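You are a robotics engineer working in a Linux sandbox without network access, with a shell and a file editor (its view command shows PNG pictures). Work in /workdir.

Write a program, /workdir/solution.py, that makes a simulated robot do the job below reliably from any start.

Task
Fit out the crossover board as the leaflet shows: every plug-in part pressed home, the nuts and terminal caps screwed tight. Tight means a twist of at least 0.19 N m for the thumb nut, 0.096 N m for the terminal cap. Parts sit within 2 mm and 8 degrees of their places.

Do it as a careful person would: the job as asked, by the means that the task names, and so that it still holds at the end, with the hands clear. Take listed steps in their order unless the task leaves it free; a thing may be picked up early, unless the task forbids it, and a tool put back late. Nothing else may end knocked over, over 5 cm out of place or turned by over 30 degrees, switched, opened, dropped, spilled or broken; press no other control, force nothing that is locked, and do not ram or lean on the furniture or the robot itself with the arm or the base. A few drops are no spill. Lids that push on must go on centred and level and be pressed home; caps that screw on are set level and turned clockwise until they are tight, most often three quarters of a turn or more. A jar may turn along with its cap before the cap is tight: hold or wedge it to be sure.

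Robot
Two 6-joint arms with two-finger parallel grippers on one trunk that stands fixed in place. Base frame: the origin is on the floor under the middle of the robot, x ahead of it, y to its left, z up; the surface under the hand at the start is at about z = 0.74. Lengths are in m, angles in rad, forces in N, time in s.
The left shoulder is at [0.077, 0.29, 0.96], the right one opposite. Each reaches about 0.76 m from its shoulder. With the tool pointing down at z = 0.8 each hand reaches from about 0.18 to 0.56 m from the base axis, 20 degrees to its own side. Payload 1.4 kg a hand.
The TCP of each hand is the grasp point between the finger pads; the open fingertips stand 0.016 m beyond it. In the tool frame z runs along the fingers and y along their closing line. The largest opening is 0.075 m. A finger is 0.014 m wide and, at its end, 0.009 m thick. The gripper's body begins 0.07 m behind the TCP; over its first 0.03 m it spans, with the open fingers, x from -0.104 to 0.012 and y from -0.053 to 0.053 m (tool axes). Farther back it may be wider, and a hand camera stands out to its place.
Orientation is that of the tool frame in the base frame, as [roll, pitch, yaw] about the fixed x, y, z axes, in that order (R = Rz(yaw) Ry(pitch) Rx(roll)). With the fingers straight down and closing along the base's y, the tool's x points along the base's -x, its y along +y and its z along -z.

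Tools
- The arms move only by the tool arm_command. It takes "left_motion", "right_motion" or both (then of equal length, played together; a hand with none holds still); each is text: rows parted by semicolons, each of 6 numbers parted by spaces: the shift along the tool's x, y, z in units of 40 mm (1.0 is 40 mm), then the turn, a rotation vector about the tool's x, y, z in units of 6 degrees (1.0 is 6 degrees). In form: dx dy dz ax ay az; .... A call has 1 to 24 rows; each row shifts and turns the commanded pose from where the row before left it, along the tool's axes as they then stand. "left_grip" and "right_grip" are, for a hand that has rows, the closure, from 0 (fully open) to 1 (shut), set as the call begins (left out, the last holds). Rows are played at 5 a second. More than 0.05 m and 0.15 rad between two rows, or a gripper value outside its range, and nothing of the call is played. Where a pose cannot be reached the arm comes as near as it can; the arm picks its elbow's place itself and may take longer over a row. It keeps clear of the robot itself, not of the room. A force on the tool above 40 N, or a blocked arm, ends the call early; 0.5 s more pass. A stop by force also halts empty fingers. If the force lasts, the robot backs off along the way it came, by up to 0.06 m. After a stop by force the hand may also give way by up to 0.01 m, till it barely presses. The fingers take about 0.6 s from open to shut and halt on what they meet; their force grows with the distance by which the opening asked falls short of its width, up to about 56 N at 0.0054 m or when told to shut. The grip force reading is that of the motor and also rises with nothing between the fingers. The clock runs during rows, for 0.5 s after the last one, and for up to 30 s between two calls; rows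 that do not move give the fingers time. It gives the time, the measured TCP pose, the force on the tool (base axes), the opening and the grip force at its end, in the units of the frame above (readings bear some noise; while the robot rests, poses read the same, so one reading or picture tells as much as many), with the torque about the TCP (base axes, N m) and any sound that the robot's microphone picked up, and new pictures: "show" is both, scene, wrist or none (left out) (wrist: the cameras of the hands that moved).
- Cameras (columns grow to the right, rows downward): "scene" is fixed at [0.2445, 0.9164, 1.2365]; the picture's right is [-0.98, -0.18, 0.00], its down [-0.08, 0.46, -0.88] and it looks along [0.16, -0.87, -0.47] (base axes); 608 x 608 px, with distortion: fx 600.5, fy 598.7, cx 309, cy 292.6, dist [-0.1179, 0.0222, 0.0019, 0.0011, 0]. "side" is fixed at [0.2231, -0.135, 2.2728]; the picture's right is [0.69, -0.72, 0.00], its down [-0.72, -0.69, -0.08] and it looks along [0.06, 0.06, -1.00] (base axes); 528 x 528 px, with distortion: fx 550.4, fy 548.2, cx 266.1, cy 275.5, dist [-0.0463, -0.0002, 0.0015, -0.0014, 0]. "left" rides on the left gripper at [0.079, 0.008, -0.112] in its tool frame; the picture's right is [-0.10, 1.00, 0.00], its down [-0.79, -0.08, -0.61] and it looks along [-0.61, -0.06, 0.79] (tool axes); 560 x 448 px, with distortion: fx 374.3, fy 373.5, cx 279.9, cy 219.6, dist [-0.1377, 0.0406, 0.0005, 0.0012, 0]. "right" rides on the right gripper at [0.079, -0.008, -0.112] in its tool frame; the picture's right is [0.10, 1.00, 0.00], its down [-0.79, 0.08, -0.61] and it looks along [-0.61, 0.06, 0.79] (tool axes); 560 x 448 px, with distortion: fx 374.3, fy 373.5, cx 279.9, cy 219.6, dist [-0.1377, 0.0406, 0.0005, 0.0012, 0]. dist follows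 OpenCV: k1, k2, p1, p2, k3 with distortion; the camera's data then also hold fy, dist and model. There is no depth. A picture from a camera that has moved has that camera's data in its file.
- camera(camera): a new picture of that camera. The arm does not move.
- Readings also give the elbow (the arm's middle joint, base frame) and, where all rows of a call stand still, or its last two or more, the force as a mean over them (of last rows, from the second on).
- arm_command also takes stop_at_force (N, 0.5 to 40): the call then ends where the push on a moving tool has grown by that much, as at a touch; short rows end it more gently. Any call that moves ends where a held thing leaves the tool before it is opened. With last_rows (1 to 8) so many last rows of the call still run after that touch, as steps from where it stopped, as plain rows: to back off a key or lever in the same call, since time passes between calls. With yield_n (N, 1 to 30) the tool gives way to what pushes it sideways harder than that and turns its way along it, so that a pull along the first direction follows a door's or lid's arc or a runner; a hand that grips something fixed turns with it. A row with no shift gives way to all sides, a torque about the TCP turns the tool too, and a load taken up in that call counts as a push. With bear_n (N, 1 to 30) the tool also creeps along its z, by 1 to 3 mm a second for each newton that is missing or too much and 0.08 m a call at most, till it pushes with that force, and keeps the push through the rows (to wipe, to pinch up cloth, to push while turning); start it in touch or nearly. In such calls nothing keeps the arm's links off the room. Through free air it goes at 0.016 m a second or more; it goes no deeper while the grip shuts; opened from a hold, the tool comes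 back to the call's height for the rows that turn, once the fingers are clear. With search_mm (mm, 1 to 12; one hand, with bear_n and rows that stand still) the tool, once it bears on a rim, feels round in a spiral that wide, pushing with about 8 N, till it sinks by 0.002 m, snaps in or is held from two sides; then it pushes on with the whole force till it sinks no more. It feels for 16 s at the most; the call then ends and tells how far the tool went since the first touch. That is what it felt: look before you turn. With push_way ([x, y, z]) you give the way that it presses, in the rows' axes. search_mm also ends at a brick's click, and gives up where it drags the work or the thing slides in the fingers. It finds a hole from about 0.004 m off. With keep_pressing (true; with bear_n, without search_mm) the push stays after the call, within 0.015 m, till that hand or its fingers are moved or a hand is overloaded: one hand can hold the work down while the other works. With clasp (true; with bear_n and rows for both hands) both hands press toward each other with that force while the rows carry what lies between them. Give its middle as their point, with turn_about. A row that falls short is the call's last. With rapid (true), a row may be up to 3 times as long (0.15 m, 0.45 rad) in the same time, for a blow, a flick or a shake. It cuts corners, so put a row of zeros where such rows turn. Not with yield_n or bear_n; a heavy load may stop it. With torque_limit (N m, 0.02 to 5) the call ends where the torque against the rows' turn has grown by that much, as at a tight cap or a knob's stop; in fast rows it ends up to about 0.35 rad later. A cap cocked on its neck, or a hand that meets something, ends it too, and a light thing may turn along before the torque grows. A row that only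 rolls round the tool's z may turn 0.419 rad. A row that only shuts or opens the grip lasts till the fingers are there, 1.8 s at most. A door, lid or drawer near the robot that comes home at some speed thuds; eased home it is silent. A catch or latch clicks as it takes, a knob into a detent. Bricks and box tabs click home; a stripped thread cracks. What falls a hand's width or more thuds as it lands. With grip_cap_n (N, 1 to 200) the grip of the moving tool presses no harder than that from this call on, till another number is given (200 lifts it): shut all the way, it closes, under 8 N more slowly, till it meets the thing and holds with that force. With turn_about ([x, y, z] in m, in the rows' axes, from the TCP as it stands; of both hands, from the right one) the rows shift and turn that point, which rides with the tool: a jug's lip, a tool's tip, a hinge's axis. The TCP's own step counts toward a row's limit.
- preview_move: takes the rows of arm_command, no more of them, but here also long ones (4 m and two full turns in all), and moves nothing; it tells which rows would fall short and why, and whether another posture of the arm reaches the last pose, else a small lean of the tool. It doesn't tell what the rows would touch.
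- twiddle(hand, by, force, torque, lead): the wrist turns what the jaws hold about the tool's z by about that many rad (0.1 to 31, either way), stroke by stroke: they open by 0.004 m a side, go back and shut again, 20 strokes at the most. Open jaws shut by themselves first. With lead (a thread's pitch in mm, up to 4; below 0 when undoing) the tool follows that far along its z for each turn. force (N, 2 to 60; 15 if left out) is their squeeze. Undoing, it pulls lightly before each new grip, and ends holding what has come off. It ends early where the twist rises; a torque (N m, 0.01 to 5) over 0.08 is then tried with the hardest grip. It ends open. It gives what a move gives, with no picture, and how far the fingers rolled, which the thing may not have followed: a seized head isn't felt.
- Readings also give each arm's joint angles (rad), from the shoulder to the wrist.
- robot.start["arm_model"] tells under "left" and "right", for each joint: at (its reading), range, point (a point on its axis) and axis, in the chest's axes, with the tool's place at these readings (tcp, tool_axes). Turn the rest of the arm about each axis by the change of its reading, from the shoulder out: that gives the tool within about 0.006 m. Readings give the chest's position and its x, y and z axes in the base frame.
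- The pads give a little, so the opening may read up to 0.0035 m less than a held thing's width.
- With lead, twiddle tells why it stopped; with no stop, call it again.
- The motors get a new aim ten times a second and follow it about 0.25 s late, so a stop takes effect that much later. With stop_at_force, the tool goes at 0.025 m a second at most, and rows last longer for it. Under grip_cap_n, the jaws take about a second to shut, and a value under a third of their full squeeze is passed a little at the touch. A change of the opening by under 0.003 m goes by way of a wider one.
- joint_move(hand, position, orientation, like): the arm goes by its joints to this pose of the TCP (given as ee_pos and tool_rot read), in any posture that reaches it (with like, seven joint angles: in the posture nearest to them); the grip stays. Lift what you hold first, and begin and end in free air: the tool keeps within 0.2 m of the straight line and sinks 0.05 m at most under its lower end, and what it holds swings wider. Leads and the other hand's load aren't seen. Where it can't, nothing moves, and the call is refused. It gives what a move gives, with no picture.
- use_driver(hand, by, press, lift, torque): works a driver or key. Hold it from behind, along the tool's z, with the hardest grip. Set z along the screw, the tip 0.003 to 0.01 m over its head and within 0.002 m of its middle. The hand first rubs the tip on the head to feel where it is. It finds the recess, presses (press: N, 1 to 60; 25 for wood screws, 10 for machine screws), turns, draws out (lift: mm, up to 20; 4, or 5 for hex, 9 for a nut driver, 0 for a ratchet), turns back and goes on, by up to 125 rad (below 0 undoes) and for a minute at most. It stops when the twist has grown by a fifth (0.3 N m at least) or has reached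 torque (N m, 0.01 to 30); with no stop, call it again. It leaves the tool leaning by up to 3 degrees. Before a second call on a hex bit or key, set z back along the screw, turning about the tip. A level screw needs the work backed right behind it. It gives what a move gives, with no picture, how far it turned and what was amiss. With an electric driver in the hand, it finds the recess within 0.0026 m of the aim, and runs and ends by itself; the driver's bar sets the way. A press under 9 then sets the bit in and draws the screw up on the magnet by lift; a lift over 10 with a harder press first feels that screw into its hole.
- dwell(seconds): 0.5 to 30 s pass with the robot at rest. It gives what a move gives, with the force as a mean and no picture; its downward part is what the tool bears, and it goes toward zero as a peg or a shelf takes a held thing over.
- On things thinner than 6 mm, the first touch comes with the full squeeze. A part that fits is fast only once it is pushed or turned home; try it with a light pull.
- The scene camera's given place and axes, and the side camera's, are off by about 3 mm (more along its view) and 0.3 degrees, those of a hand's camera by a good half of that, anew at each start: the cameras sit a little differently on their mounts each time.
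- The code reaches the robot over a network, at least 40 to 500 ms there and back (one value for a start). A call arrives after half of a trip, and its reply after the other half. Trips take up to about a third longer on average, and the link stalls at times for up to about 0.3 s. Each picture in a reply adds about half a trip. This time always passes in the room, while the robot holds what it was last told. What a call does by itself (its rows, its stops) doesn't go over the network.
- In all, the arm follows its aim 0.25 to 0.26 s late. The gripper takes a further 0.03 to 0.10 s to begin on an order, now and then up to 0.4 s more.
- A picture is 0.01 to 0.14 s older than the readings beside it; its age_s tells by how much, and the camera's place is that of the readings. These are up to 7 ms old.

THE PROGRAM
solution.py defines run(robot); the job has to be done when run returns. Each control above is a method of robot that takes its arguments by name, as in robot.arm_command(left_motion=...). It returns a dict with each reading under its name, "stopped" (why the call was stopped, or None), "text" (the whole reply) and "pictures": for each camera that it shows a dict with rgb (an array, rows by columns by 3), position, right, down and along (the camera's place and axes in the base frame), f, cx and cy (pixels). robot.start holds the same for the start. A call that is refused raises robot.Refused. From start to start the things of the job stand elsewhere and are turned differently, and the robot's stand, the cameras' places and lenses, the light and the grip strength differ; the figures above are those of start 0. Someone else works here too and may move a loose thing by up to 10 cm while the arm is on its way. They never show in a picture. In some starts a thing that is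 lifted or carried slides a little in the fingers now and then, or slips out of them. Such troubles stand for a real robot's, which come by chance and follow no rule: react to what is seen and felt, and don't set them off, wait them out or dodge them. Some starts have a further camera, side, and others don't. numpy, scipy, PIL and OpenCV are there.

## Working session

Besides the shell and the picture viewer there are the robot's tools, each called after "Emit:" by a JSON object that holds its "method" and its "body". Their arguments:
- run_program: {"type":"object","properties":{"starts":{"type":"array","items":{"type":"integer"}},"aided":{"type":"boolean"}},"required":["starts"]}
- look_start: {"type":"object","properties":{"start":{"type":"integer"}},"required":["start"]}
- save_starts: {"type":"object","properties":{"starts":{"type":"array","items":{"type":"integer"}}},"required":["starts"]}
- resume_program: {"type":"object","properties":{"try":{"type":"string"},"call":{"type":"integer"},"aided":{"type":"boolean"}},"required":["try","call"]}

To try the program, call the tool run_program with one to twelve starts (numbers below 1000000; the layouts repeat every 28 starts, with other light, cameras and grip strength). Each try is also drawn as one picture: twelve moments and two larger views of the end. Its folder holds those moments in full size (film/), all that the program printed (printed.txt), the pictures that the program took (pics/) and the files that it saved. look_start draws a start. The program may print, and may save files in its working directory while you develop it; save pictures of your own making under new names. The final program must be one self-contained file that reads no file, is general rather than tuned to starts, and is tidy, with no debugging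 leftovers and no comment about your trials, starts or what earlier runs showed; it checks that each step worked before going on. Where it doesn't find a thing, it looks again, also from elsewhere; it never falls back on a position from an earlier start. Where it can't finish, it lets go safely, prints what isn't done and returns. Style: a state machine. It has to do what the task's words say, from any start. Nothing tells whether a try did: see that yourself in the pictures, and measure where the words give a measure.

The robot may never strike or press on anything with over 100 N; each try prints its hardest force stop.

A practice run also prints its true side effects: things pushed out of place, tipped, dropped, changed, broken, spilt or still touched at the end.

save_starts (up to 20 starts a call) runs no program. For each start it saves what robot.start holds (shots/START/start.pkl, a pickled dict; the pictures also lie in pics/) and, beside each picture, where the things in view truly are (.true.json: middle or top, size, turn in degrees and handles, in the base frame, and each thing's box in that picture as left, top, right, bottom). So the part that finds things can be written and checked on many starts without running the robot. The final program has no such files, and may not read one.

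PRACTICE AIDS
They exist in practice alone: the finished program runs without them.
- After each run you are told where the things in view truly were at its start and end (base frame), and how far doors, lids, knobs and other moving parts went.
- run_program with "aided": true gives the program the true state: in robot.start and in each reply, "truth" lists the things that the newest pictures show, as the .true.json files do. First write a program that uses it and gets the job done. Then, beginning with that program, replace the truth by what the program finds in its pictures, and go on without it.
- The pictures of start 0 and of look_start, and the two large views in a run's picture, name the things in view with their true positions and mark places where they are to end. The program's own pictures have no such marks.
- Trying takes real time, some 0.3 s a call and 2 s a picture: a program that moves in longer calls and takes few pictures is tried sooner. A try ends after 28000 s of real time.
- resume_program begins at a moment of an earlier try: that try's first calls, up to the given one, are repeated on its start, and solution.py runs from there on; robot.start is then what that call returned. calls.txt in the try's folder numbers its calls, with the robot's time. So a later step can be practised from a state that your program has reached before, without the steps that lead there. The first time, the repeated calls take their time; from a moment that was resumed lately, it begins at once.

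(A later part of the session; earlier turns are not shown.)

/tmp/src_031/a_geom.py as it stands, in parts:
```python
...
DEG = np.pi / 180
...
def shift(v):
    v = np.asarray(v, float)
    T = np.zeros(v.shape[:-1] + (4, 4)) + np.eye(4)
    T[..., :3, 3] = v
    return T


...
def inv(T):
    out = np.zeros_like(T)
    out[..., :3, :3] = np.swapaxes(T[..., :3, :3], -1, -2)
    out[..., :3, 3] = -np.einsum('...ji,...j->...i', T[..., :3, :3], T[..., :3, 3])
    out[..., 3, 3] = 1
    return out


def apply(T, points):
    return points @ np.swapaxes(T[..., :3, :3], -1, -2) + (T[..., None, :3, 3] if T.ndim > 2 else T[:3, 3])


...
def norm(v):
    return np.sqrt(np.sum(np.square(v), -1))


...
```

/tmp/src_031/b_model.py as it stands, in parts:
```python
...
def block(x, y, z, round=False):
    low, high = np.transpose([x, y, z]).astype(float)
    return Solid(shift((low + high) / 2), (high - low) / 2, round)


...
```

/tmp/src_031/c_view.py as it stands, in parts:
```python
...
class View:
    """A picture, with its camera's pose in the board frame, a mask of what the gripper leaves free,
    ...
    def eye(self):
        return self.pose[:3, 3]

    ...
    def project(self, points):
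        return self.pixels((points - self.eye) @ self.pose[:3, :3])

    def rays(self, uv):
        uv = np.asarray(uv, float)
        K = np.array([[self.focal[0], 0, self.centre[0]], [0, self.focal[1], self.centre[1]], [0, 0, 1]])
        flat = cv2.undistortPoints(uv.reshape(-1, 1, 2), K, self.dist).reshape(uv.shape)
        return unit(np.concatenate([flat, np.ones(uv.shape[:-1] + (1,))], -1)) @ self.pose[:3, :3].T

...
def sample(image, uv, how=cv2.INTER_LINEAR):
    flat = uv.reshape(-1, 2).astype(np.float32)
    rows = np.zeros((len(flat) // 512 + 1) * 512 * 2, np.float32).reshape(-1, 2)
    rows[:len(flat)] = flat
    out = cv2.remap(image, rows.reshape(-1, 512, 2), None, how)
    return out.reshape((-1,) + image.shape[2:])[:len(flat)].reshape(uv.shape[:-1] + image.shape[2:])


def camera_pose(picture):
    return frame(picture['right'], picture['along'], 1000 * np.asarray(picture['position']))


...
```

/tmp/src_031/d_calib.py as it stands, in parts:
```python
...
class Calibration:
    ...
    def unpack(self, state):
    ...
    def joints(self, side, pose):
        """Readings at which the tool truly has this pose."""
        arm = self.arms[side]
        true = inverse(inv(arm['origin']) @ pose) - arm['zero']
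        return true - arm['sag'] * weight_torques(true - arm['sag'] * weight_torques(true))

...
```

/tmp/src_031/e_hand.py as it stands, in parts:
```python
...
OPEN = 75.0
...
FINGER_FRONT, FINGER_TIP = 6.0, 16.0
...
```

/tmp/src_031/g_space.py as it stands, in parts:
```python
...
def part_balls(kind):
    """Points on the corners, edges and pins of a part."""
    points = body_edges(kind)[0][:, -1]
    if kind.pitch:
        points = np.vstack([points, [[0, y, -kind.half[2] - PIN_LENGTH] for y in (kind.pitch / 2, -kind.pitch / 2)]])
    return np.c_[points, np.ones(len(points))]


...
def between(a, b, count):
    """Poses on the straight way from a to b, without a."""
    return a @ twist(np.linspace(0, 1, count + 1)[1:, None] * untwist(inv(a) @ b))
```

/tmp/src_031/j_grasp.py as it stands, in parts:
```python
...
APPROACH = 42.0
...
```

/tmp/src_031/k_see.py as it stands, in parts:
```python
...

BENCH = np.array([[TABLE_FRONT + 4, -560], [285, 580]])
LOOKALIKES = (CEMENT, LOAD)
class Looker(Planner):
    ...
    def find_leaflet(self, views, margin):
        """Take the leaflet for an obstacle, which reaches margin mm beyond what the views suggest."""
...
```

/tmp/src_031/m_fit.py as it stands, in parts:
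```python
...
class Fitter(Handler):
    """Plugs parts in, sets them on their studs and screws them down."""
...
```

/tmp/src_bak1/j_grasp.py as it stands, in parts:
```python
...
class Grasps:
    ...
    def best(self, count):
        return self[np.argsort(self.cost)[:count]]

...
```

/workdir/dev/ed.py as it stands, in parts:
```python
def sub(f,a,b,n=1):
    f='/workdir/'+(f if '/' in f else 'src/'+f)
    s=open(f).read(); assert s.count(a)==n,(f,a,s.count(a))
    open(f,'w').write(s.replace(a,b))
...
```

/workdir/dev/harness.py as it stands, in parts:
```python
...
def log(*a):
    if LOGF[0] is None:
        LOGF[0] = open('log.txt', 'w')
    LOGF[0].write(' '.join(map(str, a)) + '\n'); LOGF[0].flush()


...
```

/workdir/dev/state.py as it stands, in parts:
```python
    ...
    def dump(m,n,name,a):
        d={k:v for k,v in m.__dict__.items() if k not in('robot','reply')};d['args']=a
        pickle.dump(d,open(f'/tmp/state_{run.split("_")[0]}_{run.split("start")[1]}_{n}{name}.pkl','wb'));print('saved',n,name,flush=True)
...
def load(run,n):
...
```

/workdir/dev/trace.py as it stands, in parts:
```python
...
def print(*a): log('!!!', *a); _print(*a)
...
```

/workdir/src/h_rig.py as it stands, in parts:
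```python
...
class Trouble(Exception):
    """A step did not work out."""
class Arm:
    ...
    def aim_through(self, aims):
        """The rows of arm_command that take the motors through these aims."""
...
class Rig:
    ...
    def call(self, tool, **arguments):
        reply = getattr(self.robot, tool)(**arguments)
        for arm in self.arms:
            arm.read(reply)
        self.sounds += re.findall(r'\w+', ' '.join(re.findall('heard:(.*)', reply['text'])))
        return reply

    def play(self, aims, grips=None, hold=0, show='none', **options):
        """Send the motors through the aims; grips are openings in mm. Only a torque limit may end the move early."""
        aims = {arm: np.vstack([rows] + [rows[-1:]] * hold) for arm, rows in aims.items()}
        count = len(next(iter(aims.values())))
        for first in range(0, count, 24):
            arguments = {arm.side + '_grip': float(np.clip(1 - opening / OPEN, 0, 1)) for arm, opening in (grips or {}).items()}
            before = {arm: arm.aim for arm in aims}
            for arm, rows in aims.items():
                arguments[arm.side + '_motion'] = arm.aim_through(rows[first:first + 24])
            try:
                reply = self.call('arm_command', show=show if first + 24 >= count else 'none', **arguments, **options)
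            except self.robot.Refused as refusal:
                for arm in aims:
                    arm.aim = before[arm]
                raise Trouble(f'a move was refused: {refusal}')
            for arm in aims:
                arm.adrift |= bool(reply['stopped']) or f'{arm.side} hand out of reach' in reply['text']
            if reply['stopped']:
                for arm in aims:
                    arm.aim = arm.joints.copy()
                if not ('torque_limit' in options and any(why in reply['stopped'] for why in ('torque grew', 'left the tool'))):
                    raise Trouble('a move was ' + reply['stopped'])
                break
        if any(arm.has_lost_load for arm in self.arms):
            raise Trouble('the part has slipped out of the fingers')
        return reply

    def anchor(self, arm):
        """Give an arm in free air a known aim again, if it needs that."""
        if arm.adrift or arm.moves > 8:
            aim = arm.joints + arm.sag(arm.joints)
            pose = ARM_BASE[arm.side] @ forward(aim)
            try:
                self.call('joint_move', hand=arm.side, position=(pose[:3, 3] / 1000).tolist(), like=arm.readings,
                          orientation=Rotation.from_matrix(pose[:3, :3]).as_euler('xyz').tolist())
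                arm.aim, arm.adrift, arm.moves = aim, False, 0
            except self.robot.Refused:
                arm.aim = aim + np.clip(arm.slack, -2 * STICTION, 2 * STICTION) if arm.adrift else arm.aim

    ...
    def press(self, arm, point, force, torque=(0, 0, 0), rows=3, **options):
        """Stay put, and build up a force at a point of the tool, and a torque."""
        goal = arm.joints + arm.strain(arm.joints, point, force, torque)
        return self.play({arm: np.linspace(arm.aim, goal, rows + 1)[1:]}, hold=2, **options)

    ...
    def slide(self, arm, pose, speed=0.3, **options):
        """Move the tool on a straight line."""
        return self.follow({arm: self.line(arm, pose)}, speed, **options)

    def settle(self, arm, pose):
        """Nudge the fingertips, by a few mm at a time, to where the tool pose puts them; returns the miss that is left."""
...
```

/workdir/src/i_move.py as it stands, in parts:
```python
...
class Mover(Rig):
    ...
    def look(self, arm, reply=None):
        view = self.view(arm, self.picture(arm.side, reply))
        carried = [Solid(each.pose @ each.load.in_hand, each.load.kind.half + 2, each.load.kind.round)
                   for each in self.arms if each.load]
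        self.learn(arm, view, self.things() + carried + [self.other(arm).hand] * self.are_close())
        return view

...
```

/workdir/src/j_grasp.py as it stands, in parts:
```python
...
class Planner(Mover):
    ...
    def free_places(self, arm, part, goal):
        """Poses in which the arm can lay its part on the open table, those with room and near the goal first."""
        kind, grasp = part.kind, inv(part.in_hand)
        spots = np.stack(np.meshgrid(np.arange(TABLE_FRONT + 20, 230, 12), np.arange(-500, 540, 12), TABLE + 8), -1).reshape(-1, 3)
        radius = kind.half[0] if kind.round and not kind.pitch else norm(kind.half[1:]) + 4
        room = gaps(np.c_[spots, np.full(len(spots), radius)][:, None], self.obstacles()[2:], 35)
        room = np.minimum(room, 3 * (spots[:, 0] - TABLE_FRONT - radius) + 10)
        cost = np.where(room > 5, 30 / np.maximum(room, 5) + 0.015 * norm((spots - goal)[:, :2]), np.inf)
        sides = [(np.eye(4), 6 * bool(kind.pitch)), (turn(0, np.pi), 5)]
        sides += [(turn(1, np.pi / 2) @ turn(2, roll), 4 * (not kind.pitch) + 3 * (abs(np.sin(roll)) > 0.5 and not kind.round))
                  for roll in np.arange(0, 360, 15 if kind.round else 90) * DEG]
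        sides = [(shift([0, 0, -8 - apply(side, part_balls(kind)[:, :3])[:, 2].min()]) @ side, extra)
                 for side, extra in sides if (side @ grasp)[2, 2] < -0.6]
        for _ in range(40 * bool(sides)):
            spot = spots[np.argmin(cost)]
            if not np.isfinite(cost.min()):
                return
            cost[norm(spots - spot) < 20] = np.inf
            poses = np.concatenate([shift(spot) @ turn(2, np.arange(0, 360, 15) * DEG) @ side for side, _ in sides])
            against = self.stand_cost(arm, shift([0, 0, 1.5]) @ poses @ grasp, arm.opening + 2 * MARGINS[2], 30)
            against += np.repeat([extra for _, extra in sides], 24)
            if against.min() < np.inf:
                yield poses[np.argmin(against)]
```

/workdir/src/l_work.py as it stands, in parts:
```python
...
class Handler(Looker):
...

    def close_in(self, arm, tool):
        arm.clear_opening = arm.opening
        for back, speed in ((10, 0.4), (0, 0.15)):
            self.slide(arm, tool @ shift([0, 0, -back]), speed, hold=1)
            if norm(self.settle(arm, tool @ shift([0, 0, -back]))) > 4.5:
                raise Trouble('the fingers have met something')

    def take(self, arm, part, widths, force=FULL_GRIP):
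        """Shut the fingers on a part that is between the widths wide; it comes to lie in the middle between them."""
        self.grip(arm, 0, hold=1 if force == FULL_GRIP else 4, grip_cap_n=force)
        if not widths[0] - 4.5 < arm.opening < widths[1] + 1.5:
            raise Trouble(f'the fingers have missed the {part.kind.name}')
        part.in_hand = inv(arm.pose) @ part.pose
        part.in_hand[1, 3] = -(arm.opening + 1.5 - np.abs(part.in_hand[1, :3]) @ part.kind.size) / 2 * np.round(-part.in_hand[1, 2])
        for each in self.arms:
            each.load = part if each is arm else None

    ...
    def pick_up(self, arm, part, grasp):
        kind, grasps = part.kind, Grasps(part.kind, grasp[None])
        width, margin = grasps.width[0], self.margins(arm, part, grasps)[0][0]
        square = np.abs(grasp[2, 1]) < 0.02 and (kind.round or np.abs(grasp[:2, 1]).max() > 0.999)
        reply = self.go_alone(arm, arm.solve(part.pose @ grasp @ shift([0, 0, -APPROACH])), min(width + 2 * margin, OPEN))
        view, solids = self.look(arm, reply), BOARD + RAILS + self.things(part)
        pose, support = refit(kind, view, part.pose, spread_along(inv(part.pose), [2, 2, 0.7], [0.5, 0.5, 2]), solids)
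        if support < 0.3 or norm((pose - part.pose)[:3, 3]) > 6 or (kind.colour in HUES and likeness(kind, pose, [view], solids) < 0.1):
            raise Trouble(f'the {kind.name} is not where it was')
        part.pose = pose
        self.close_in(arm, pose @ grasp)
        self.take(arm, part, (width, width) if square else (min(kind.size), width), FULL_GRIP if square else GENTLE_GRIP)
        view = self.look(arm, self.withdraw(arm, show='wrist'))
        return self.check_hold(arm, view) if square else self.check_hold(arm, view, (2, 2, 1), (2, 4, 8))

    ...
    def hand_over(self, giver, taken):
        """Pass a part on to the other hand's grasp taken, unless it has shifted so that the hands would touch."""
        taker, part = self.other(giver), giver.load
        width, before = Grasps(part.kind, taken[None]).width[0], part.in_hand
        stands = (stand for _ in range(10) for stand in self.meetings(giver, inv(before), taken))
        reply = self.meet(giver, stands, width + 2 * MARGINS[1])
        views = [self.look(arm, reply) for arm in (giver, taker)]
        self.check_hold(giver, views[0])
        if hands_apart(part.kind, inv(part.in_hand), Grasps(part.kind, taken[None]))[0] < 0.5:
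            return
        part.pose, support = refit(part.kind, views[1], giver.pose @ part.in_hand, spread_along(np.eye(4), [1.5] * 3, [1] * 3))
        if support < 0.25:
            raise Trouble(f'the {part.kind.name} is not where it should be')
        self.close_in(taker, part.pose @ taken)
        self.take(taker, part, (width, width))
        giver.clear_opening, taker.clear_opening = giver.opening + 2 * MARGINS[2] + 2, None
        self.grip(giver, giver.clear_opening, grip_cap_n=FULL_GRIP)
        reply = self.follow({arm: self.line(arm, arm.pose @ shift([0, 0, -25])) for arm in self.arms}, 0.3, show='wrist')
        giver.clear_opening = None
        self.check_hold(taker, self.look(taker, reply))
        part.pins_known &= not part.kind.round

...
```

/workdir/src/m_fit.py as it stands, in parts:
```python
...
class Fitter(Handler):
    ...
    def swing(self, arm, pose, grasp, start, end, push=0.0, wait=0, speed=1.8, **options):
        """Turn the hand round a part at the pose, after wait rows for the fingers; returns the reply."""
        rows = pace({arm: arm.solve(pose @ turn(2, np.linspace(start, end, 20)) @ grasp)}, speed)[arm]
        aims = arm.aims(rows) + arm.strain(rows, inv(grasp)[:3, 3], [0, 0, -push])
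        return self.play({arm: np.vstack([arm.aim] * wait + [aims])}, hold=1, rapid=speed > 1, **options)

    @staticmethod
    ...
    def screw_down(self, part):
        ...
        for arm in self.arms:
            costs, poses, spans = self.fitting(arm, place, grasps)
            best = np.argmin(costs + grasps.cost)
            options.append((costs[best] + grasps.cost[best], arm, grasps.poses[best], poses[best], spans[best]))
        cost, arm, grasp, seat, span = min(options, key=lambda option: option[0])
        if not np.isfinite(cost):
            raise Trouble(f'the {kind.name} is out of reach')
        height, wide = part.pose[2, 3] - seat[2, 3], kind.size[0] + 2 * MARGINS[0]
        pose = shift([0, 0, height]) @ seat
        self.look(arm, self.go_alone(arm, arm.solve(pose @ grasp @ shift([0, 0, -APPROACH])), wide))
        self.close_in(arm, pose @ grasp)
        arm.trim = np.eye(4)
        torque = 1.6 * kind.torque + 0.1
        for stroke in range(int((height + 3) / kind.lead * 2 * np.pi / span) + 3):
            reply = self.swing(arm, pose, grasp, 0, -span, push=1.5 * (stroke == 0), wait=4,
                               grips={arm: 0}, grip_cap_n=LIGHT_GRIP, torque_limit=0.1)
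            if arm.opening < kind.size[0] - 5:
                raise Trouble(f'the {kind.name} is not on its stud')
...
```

```bash
cd /workdir; python - <<'E'
import json,glob,numpy as np,collections
np.set_printoptions(precision=0,suppress=True,linewidth=200)
for s in range(28):
    names={}
    for f in glob.glob(f'shots/{s}/pics/*.true.json'):
        d=json.load(open(f));T=d['things']
        for t in T: names[(t['name'],tuple(t['centre']))]=t
        keys=[k for k in d if k!='things']
    P=np.array([k[1] for k in names])*1000
    other=[(k[0],k[1]) for k in names if not any(w in k[0] for w in ('coil','nut','capac','resis','fuse','plug'))]
    print(s,len(names),'x',P[:,0].min(),P[:,0].max(),'y',P[:,1].min(),P[:,1].max(),other[:3],keys)
print(d.get(keys[0]))
E
grep -n "BACK_OF_BENCH" src/*.py; grep -rn "350\|450" dev/t8*.py | head -5
```

```text
0 16 x 274.0 599.0 y -516.0 472.0 [] ['time_s']
1 16 x 349.0 680.0 y -417.0 501.0 [] ['time_s']
2 16 x 360.0 674.0 y -506.0 501.0 [] ['time_s']
3 16 x 273.0 640.0 y -320.0 517.0 [] ['time_s']
4 16 x 316.0 620.0 y -529.0 346.0 [] ['time_s']
5 16 x 325.0 618.0 y -600.0 427.0 [] ['time_s']
6 16 x 265.0 706.0 y -530.0 410.0 [] ['time_s']
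7 16 x 375.0 709.0 y -424.0 511.0 [] ['time_s']
8 16 x 328.0 633.0 y -476.0 503.0 [] ['time_s']
9 16 x 215.0 539.0 y -400.0 597.0 [] ['time_s']
10 16 x 253.0 511.0 y -375.0 646.0 [] ['time_s']
11 16 x 266.0 633.0 y -457.0 491.0 [] ['time_s']
12 16 x 259.0 617.0 y -366.0 511.0 [] ['time_s']
13 16 x 274.0 557.0 y -487.0 391.0 [] ['time_s']
14 16 x 219.0 525.0 y -480.0 495.0 [] ['time_s']
15 16 x 278.0 674.0 y -407.0 504.0 [] ['time_s']
16 16 x 324.0 630.0 y -260.0 618.0 [] ['time_s']
17 16 x 347.0 655.0 y -424.0 464.0 [] ['time_s']
18 16 x 374.0 699.0 y -376.0 590.0 [] ['time_s']
19 16 x 281.0 570.0 y -347.0 521.0 [] ['time_s']
20 16 x 324.0 690.0 y -326.0 587.0 [] ['time_s']
21 16 x 264.0 604.0 y -532.0 425.0 [] ['time_s']
22 16 x 298.0 634.0 y -491.0 452.0 [] ['time_s']
23 16 x 215.0 549.0 y -360.0 579.0 [] ['time_s']
24 16 x 273.0 571.0 y -504.0 456.0 [] ['time_s']
25 16 x 268.0 558.0 y -341.0 562.0 [] ['time_s']
26 16 x 232.0 483.0 y -501.0 514.0 [] ['time_s']
27 16 x 331.0 624.0 y -308.0 501.0 [] ['time_s']
0.0
src/g_space.py:8:BACK_OF_BENCH = block((330, 700), (-900, 900), (TABLE, 110))
src/i_move.py:49:        self.backdrop = [BACK_OF_BENCH]
src/k_see.py:29:        self.backdrop = [BACK_OF_BENCH, Solid(self.leaflet @ shift([57, 0, 140]), [62 + margin / 4, 216 + margin, 165])]
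```

View /workdir/shots/6/pics/000_scene.png

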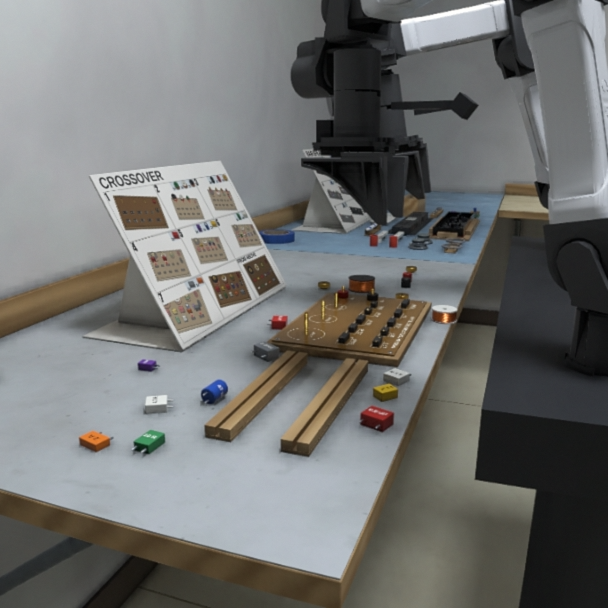

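```bash
cd /workdir; python - <<'E'
import sys;sys.path[:0]=['/workdir/dev','/workdir/src']
from n_main import *
import pickle
np.set_printoptions(precision=0,suppress=True,linewidth=200)
p=pickle.load(open('shots/6/start.pkl','rb'))['pictures']['scene']
v=View(p,camera_pose(p))
for uv in [(2,336),(60,315),(115,292),(85,337),(180,350),(285,287),(343,580),(420,400),(2,490)]:
    r=v.rays(np.array([uv],float))[0];print(uv,v.eye+r*(740-v.eye[2])/r[2])
ims=[]
for s in (1,2,7,9,13,18,20,26):
    ims.append(cv2.resize(pickle.load(open(f'shots/{s}/start.pkl','rb'))['pictures']['scene']['rgb'][...,::-1],(400,400),interpolation=cv2.INTER_AREA))
cv2.imwrite('dev/t.png',np.vstack([np.hstack(ims[:4]),np.hstack(ims[4:])]))
E
grep -n "USUAL\|SPREAD" src/d_calib.py | head
```

```text
(2, 336) [951. 162. 740.]
(60, 315) [941.  29. 740.]
(115, 292) [ 946. -147.  740.]
(85, 337) [812. 116. 740.]
(180, 350) [630. 115. 740.]
(285, 287) [ 621. -305.  740.]
(343, 580) [249. 518. 740.]
(420, 400) [250. 174. 740.]
(2, 490) [590. 517. 740.]
11:SEAT_SPREAD = np.array([1.2, 1.2, 2.0, 0.2 * DEG, 0.2 * DEG, 0.2 * DEG])
28:    ARM_USUAL = DEG * np.concatenate([[0, 0, 0, 0, -0.7, 0], np.zeros(6), [0, 0.07, 0.08, 0.65, 0.8, 0], [-0.12] + [-0.03] * 5, np.zeros(6)])
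29:    ARM_SPREAD = np.concatenate([[1.5] * 3, DEG * np.array([0.3, 0.5, 0.3]), DEG * np.array([0.8, 0.8, 0.8, 4, 4, 4]),
30:                                 DEG * np.array([0.01, 0.07, 0.1, 0.25, 0.3, 0.01]), [0.04 * DEG] * 6, SEAT_SPREAD])
31:    USUAL = np.concatenate([[425, 0, 756, 0], ARM_USUAL, ARM_USUAL])
32:    SPREAD = np.concatenate([[70, 70, 4, 4 * DEG], ARM_SPREAD, ARM_SPREAD])
38:        self.state = np.zeros(len(self.USUAL))
39:        self.covariance = np.eye(len(self.USUAL))
43:        values = self.USUAL + state * self.SPREAD
```

View /workdir/dev/t.png

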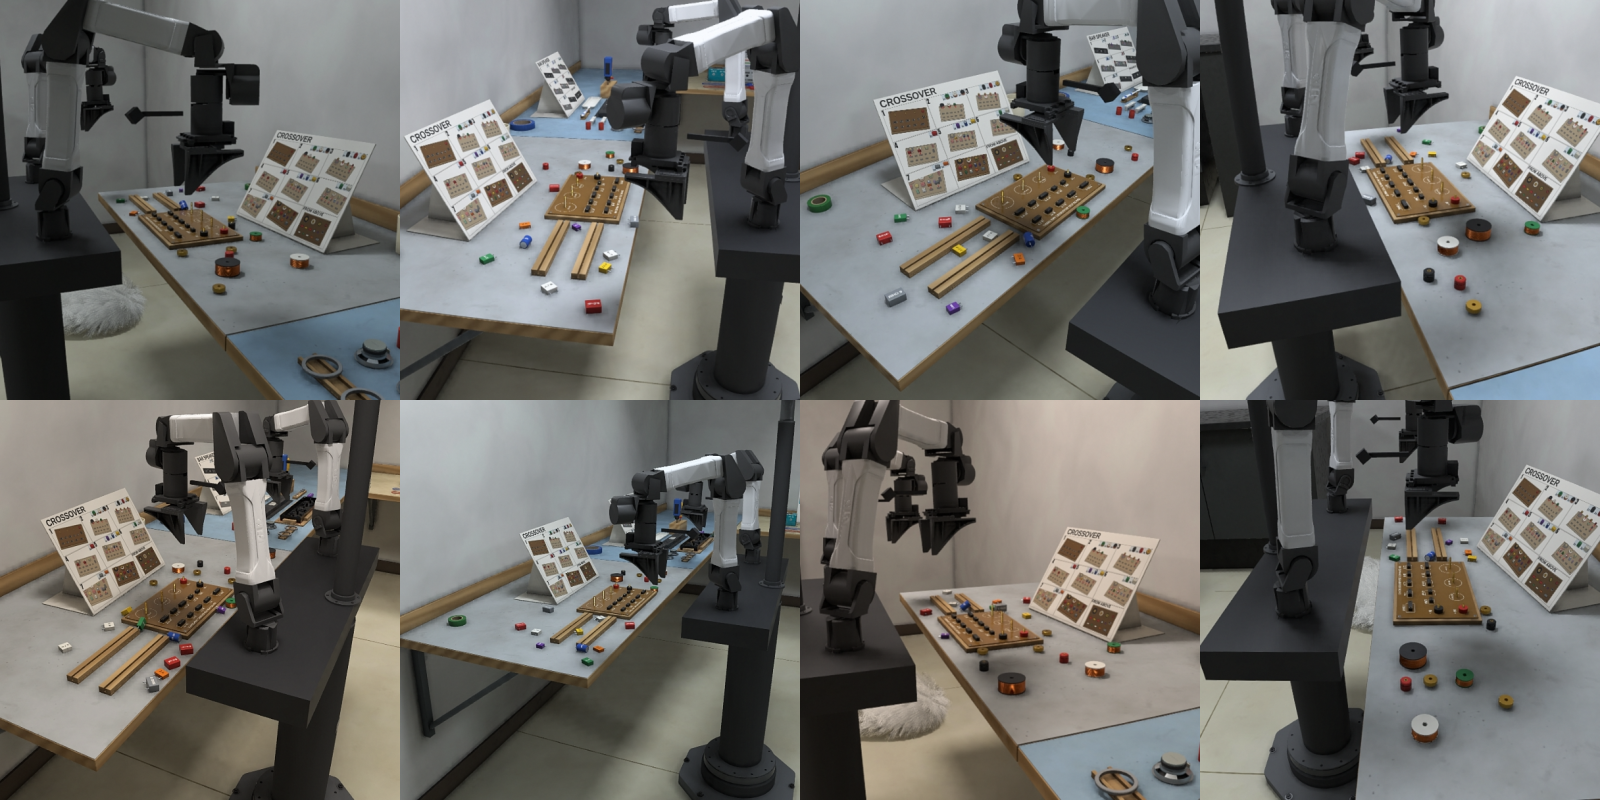

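```bash
cd /workdir; python - <<'E'
import sys;sys.path[:0]=['/workdir/dev','/workdir/src']
from n_main import *
import pickle,glob,json
np.set_printoptions(precision=0,suppress=True,linewidth=200)
ims=[]
for s in range(28):
    P=pickle.load(open(f'shots/{s}/start.pkl','rb'))['pictures']
    p=P['scene'];v=View(p,camera_pose(p))
    x,y=np.meshgrid(np.arange(1000,150,-5.),np.arange(800,-800,-5.),indexing='ij')
    g=np.stack([x,y,0*x+745],-1);uv=v.project(g).astype(np.float32)
    im=cv2.remap(v.rgb,uv[...,0],uv[...,1],cv2.INTER_LINEAR)[...,::-1].copy()
    for xx in (700,800): im[int((1000-xx)/5),::4]=(0,255,255)
    cv2.putText(im,str(s),(3,14),0,0.5,(0,255,255),1);ims.append(im)
ims+=[0*ims[0]]*2
cv2.imwrite('dev/t.png',np.vstack([np.hstack(ims[i:i+5]) for i in range(0,30,5)]))
E
```

```text
(no output)
```

View /workdir/dev/t.png

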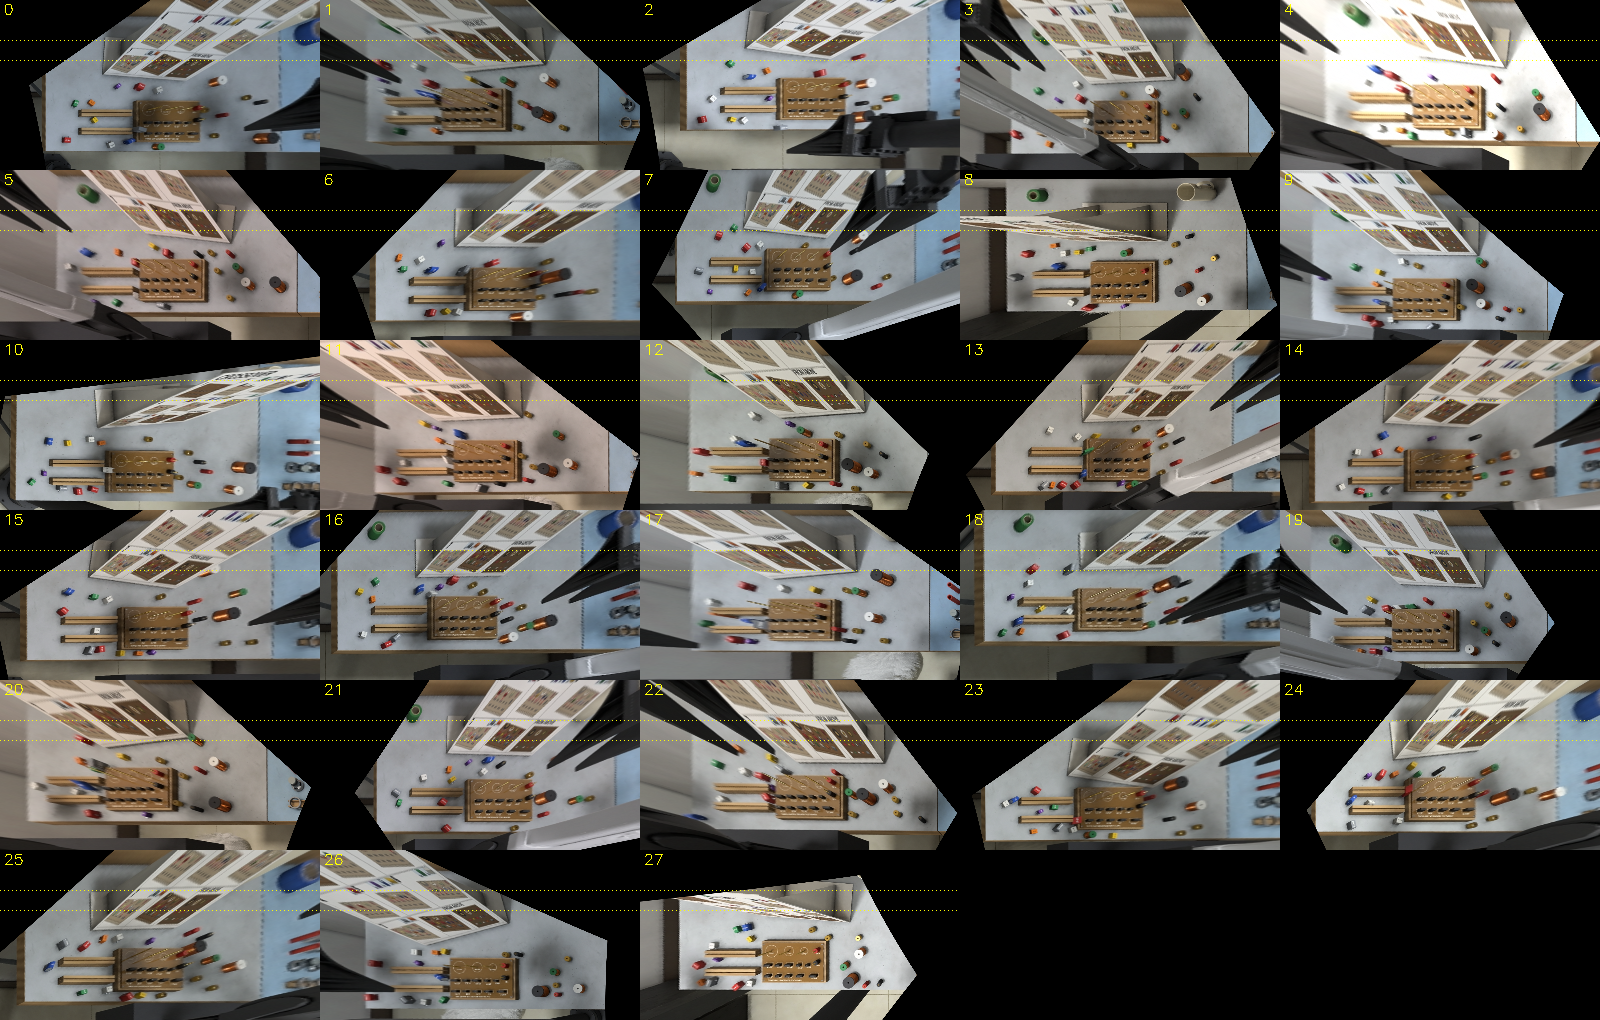

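```bash
cd /workdir; cat > /tmp/e3.py <<'E'
import sys;sys.path.insert(0,'/workdir/dev')
from ed import *
sub('g_space.py','block((330, 700)','block((365, 700)')
sub('k_see.py','[285, 580]]','[335, 580]]')
sub('j_grasp.py','shift([0, 0, 1.5]) @ poses @ grasp','shift([0, 0, 4]) @ poses @ grasp')
between('h_rig.py','    def play(','    def anchor(','''    def play(self, aims, grips=None, hold=0, show='none', expected=(), **options):
        """Send the motors through the aims; grips are openings in mm. Only the expected reasons may end the move early."""
        aims = {arm: np.vstack([rows] + [rows[-1:]] * hold) for arm, rows in aims.items()}
        count = len(next(iter(aims.values())))
        for first in range(0, count, 24):
            arguments = {arm.side + '_grip': float(np.clip(1 - opening / OPEN, 0, 1)) for arm, opening in (grips or {}).items()}
            before = {arm: arm.aim for arm in aims}
            for arm, rows in aims.items():
                arguments[arm.side + '_motion'] = arm.aim_through(rows[first:first + 24])
            try:
                reply = self.call('arm_command', show=show if first + 24 >= count else 'none', **arguments, **options)
            except self.robot.Refused as refusal:
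                for arm in aims:
                    arm.aim = before[arm]
                raise Trouble(f'a move was refused: {refusal}')
            for arm in aims:
                arm.adrift |= f'{arm.side} hand out of reach' in reply['text']
            if reply['stopped']:
                for arm in aims:
                    arm.aim, arm.moves = arm.joints.copy(), np.inf
                if not any(reason in reply['stopped'] for reason in expected):
                    raise Trouble('a move was ' + reply['stopped'])
                break
        if any(arm.has_lost_load for arm in self.arms):
            raise Trouble('the part has slipped out of the fingers')
        return reply

''')
sub('h_rig.py','[1:]}, hold=2, **options)',"[1:]}, hold=2, expected=['blocked'], **options)")
sub('m_fit.py',"hold=1, rapid=speed > 1, **options)","hold=1, rapid=speed > 1,\n                         expected=['torque grew', 'left the tool'], **options)")
between('l_work.py','    def close_in(','    def take(','''    def close_in(self, arm, part, grasp):
        """Bring the open fingers round a part; they are lined up with it before their tips get there."""
        arm.clear_opening = arm.opening
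        depth = FINGER_TIP + 3 - apply(inv(grasp), part_balls(part.kind)[:, :3])[:, 2].min()
        backs = [min(depth, APPROACH - 8)] + [7] * bool(depth > 18) + [0]
        for back in backs:
            tool = part.pose @ grasp @ shift([0, 0, -back])
            self.slide(arm, tool, 0.35 if back == backs[0] else 0.15, hold=1)
            if norm(self.settle(arm, tool)) > 4.5:
                raise Trouble('the fingers have met something')

''')
sub('l_work.py','self.close_in(arm, pose @ grasp)','self.close_in(arm, part, grasp)')
sub('l_work.py','self.close_in(taker, part.pose @ taken)','self.close_in(taker, part, taken)')
sub('m_fit.py','''        pose = shift([0, 0, height]) @ seat
        self.look(''','''        part.pose = pose = shift([0, 0, height]) @ seat
        self.look(''')
sub('m_fit.py','self.close_in(arm, pose @ grasp)','self.close_in(arm, part, grasp)')
E
python /tmp/e3.py; grep -ln "Fake(" dev/*.py; grep -n "swing(" src/m_fit.py | cut -c1-160; cat dev/t80.py | head -40; sed -n 20,104p src/d_calib.py
```

```text
dev/t11.py
dev/t13.py
99:            self.swing(arm, shift([0, 0, height]) @ pose, inv(part.in_hand), 0, -span, push=2, speed=1, torque_limit=0.1)
105:    def swing(self, arm, pose, grasp, start, end, push=0.0, wait=0, speed=1.8, **options):
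136:            reply = self.swing(arm, pose, grasp, 0, -span, push=1.5 * (stroke == 0), wait=4,
148:            self.swing(arm, pose, grasp, -angle, 0, wait=2, grips={arm: wide})
158:            stops = self.swing(arm, pose, grasp, -angle, -min(angle + 40 * DEG, span), speed=0.25, torque_limit=torque)['stopped']
from t77 import *
from i_move import PARKED
print(PARKED['left']*57.3)
np.set_printoptions(precision=2)
for f in sorted(glob.glob('/tmp/sight_*.pkl')):
    D=pickle.load(open(f,'rb'));B,b,e=board(D)
    c=Calibration();c.seats=D['seats'];c.fit();pred={s:[] for s in SIDES}
    for side in SIDES:
        for k,sg in enumerate(D['sightings'][side][:6]): c.sightings[side].append(sg);c.fit(4 if k==0 else 1)
    v=c.USUAL+c.state*c.SPREAD
    for side in SIDES:
        for sg in D['sightings'][side][6:]:
            pred[side].append(norm(untwist(sg[2]@c.camera(side,sg[0],sg[1])@PIVOT)[:3]))
            c.sightings[side].append(sg);c.fit(1)
    w=c.USUAL+c.state*c.SPREAD
    print(f[11:-4],np.round(b[:2],-1),v[:3],round(v[3]/DEG,2),w[:3],round(w[3]/DEG,2),[np.round([np.sqrt(np.mean(c.misfits(s,c.arms)**2)),np.median(pred[s]),np.max(pred[s])],2) for s in SIDES],round(np.abs(c.state).max(),1))
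class Calibration:
    """What the joints' readings mean in the board frame, fitted to the hand cameras' views of the board.

    The unknowns are the board's place and turn, and for each arm the error of its base, the joints' zeros,
    their sag under the arm's weight, their backlash, and the seat of its camera. The robot has been trued up in
    the middle of its reach, so that there the joints' errors turn the tool but hardly shift it."""

    MIDDLE = inverse(downward([400, 0, -70]))
    ARM_USUAL = DEG * np.concatenate([[0, 0, 0, 0, -0.7, 0], np.zeros(6), [0, 0.07, 0.08, 0.65, 0.8, 0], [-0.12] + [-0.03] * 5, np.zeros(6)])
    ARM_SPREAD = np.concatenate([[1.5] * 3, DEG * np.array([0.3, 0.5, 0.3]), DEG * np.array([0.8, 0.8, 0.8, 4, 4, 4]),
                                 DEG * np.array([0.01, 0.07, 0.1, 0.25, 0.3, 0.01]), [0.04 * DEG] * 6, SEAT_SPREAD])
    USUAL = np.concatenate([[425, 0, 756, 0], ARM_USUAL, ARM_USUAL])
    SPREAD = np.concatenate([[70, 70, 4, 4 * DEG], ARM_SPREAD, ARM_SPREAD])
    MISFIT = np.diag(np.array([0.3] * 3 + [0.08 * DEG] * 3) ** 2)

    def __init__(self):
        self.sightings = {side: [] for side in SIDES}
        self.seats = {}
        self.state = np.zeros(len(self.USUAL))
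        self.covariance = np.eye(len(self.USUAL))
        self.arms = self.unpack(self.state)

    def unpack(self, state):
        values = self.USUAL + state * self.SPREAD
        to_board = inv(shift(values[..., :3]) @ turn(2, values[..., 3]))
        arms = {'base': to_board}
        for side, v in zip(SIDES, (values[..., 4:34], values[..., 34:])):
            arm = dict(foot=to_board @ ARM_BASE[side], zero=v[..., 6:12], sag=v[..., 12:18], lash=v[..., 18:24],
                       mount=MOUNT[side] @ twist(v[..., 24:]))
            base = twist(v[..., :6])
            drift = base @ forward(self.corrected(arm, self.MIDDLE)) - forward(self.MIDDLE)
            arms[side] = arm | dict(origin=arm['foot'] @ shift(v[..., :3] - drift[..., :3, 3]) @ base)
        return arms

    @staticmethod
    def corrected(arm, joints, sense=0.0):
        return joints + arm['zero'] + arm['sag'] * weight_torques(joints) + arm['lash'] * sense

    def tool(self, side, joints, sense=0.0, arms=None):
        arm = (arms or self.arms)[side]
        return arm['origin'] @ forward(self.corrected(arm, joints, sense))

    def camera(self, side, joints, sense=0.0, arms=None):
        return self.tool(side, joints, sense, arms) @ (arms or self.arms)[side]['mount']

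    def joints(self, side, pose):
        """Readings at which the tool truly has this pose."""
        arm = self.arms[side]
        true = inverse(inv(arm['origin']) @ pose) - arm['zero']
        return true - arm['sag'] * weight_torques(true - arm['sag'] * weight_torques(true))

    def variants(self):
        """The present fit, and one copy of it for a small step in each unknown."""
        steps = np.vstack([np.zeros(len(self.state)), 1e-3 * np.eye(len(self.state))])
        return self.unpack((self.state + steps)[:, None])

    def doubt(self, side, joints):
        """How far (mm) a point ahead of the camera may lie from where it is expected."""
        poses = self.camera(side, joints, 0.0, self.variants())[:, 0] @ shift([0, 0, 220])
        J = (poses[1:, :3, 3] - poses[0, :3, 3]).T / 1e-3
        return np.sqrt(np.linalg.eigvalsh(J @ self.covariance @ J.T)[-1] + 0.25)

    def add(self, side, joints, sense, pose, information):
        covariance = np.linalg.inv(information + 1e-3 * np.eye(6)) + self.MISFIT
        self.sightings[side].append((joints, sense, inv(pose @ PIVOT), np.linalg.cholesky(np.linalg.inv(covariance)).T))

    def misfits(self, side, arms):
        joints, sense, seen, whiten = (np.array(column) for column in zip(*self.sightings[side]))
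        return np.einsum('nij,...nj->...ni', whiten, untwist(seen @ self.camera(side, joints, sense, arms) @ PIVOT))

    def fit(self, rounds=2):
        for _ in range(rounds):
            arms = self.variants()
            matrix, vector = np.eye(len(self.state)), self.state.copy()
            errors = [self.misfits(side, arms) for side in SIDES if self.sightings[side]]
            errors += [untwist(inv(seat) @ arms[side]['mount']) @ whiten.T for side, (seat, whiten) in self.seats.items()]
            for error in errors:
                size = np.mean(error[0] ** 2, -1, keepdims=True)
                error = error / np.sqrt(1 + size / max(4, 4 * np.median(size)))
                J = (error[1:] - error[0]).reshape(len(self.state), -1) / 1e-3
                matrix += J @ J.T
                vector += J @ error[0].ravel()
            self.covariance = np.linalg.inv(matrix)
            self.state = self.state - self.covariance @ vector
        self.arms = self.unpack(self.state)
```

```bash
cd /workdir; cat > dev/layouts.py <<'E'
import sys;sys.path[:0]=['/workdir/dev','/workdir/src']
from n_main import *
import pickle,glob,json
class Fake:
    class Refused(Exception): pass
    def __init__(s,n): s.start=pickle.load(open(f'/workdir/shots/{n}/start.pkl','rb'))
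def setboard(m,B):
    c=m.calibration;c.state[:3]=(np.array(B)-c.USUAL[:3])/c.SPREAD[:3];c.arms=c.unpack(c.state)
if __name__=='__main__':
  out={}
  for s in range(28):
    R=Fake(s);best=[]
    for bx in (350,400,450,500):
        for by in (-80,-30,20,70):
            sc=0
            for name,p in R.start['pictures'].items():
                if name not in('scene','side'): continue
                v=View(p,camera_pose(p))
                def brown(x0,x1,y0,y1):
                    g=np.stack(np.meshgrid(np.arange(x0,x1,6.),np.arange(y0,y1,6.),752),-1).reshape(-1,3)+[bx,by,0]
                    c=sample(v.rgb.astype(np.float32),v.project(g))+3;return np.sum(np.clip(np.log(c[:,0]/c[:,2]),0,0.7)-0.35)
                sc+=brown(-98,98,-152,152)+brown(26,54,185,435)+brown(-64,-36,185,435)
            best.append((sc,bx,by))
    _,bx,by=max(best)
    m=Fitter(R);setboard(m,[bx,by,756]);m.find_leaflet([],0)
    T={}
    for f in glob.glob(f'/workdir/shots/{s}/pics/*.true.json'):
        for t in json.load(open(f))['things']: T[(t['name'],tuple(t['centre']))]=t
    P=np.array([t['centre'] for t in T.values()])*1000-[bx,by,756]
    print(s,bx,by,m.leaflet[:2,3].round(),round(np.arctan2(m.leaflet[1,0],m.leaflet[0,0])/DEG),'x',P[:,0].min().round(),P[:,0].max().round(),'y',P[:,1].min().round(),P[:,1].max().round(),'tilts',sorted({t['tilt'] for t in T.values()}))
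    out[s]=(bx,by,m.leaflet,list(T.values()))
  pickle.dump(out,open('/workdir/dev/layouts.pkl','wb'))
E
python dev/layouts.py
```

```text
0 400 -30 [225.  83.] -5 x -126.0 199.0 y -486.0 502.0 tilts [0, 90]
1 450 20 [ 225. -117.] 3 x -101.0 230.0 y -437.0 481.0 tilts [0, 57, 90]
2 500 -30 [249.  59.] -7 x -140.0 174.0 y -476.0 531.0 tilts [0, 90]
3 400 -30 [209. -21.] 2 x -127.0 240.0 y -290.0 547.0 tilts [0, 90]
4 450 -80 [277.   3.] -5 x -134.0 170.0 y -449.0 426.0 tilts [0, 90]
5 450 -80 [229. -45.] -7 x -125.0 168.0 y -520.0 507.0 tilts [0, 58, 90]
6 400 -80 [241. -53.] -2 x -135.0 306.0 y -450.0 490.0 tilts [0, 90]
7 500 20 [201.  35.] -7 x -125.0 209.0 y -444.0 491.0 tilts [0, 90]
8 450 -30 [197.  35.] 1 x -122.0 183.0 y -446.0 533.0 tilts [0, 90]
9 350 70 [241. -37.] -1 x -135.0 189.0 y -470.0 527.0 tilts [0, 90]
10 350 70 [233.   3.] 5 x -97.0 161.0 y -445.0 576.0 tilts [0, 90, 129]
11 400 -30 [217.  47.] 2 x -134.0 233.0 y -427.0 521.0 tilts [0, 90, 111]
12 400 -30 [253. -45.] 6 x -141.0 217.0 y -336.0 541.0 tilts [0, 90]
13 400 20 [217. -73.] 2 x -126.0 157.0 y -507.0 371.0 tilts [0, 66, 90, 110]
14 350 20 [241.  19.] -3 x -131.0 175.0 y -500.0 475.0 tilts [0, 90]
15 400 70 [253.  39.] -8 x -122.0 274.0 y -477.0 434.0 tilts [0, 90]
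16 450 70 [241.   3.] -1 x -126.0 180.0 y -330.0 548.0 tilts [0, 90, 108]
17 450 -30 [245.  -1.] 5 x -103.0 205.0 y -394.0 494.0 tilts [0, 41, 90]
18 500 70 [ 229. -129.] 2 x -126.0 199.0 y -446.0 520.0 tilts [0, 90]
19 400 70 [241. -65.] -3 x -119.0 170.0 y -417.0 451.0 tilts [0, 90, 104]
20 450 70 [265.  27.] 7 x -126.0 240.0 y -396.0 517.0 tilts [0, 1, 53, 90]
21 400 -80 [249.  11.] -2 x -136.0 204.0 y -452.0 505.0 tilts [0, 90]
22 400 -80 [ 217. -101.] 1 x -102.0 234.0 y -411.0 532.0 tilts [0, 90, 110]
23 350 70 [153. -45.] -8 x -135.0 199.0 y -430.0 509.0 tilts [0, 49, 90]
24 400 20 [257. -41.] 5 x -127.0 171.0 y -524.0 436.0 tilts [0, 45, 90, 104, 114]
25 400 70 [233.  23.] 1 x -132.0 158.0 y -411.0 492.0 tilts [0, 90]
26 350 -30 [245. 119.] 15 x -118.0 133.0 y -471.0 544.0 tilts [0, 90]
27 450 20 [209. -33.] -5 x -119.0 174.0 y -328.0 481.0 tilts [0, 90, 117]
```

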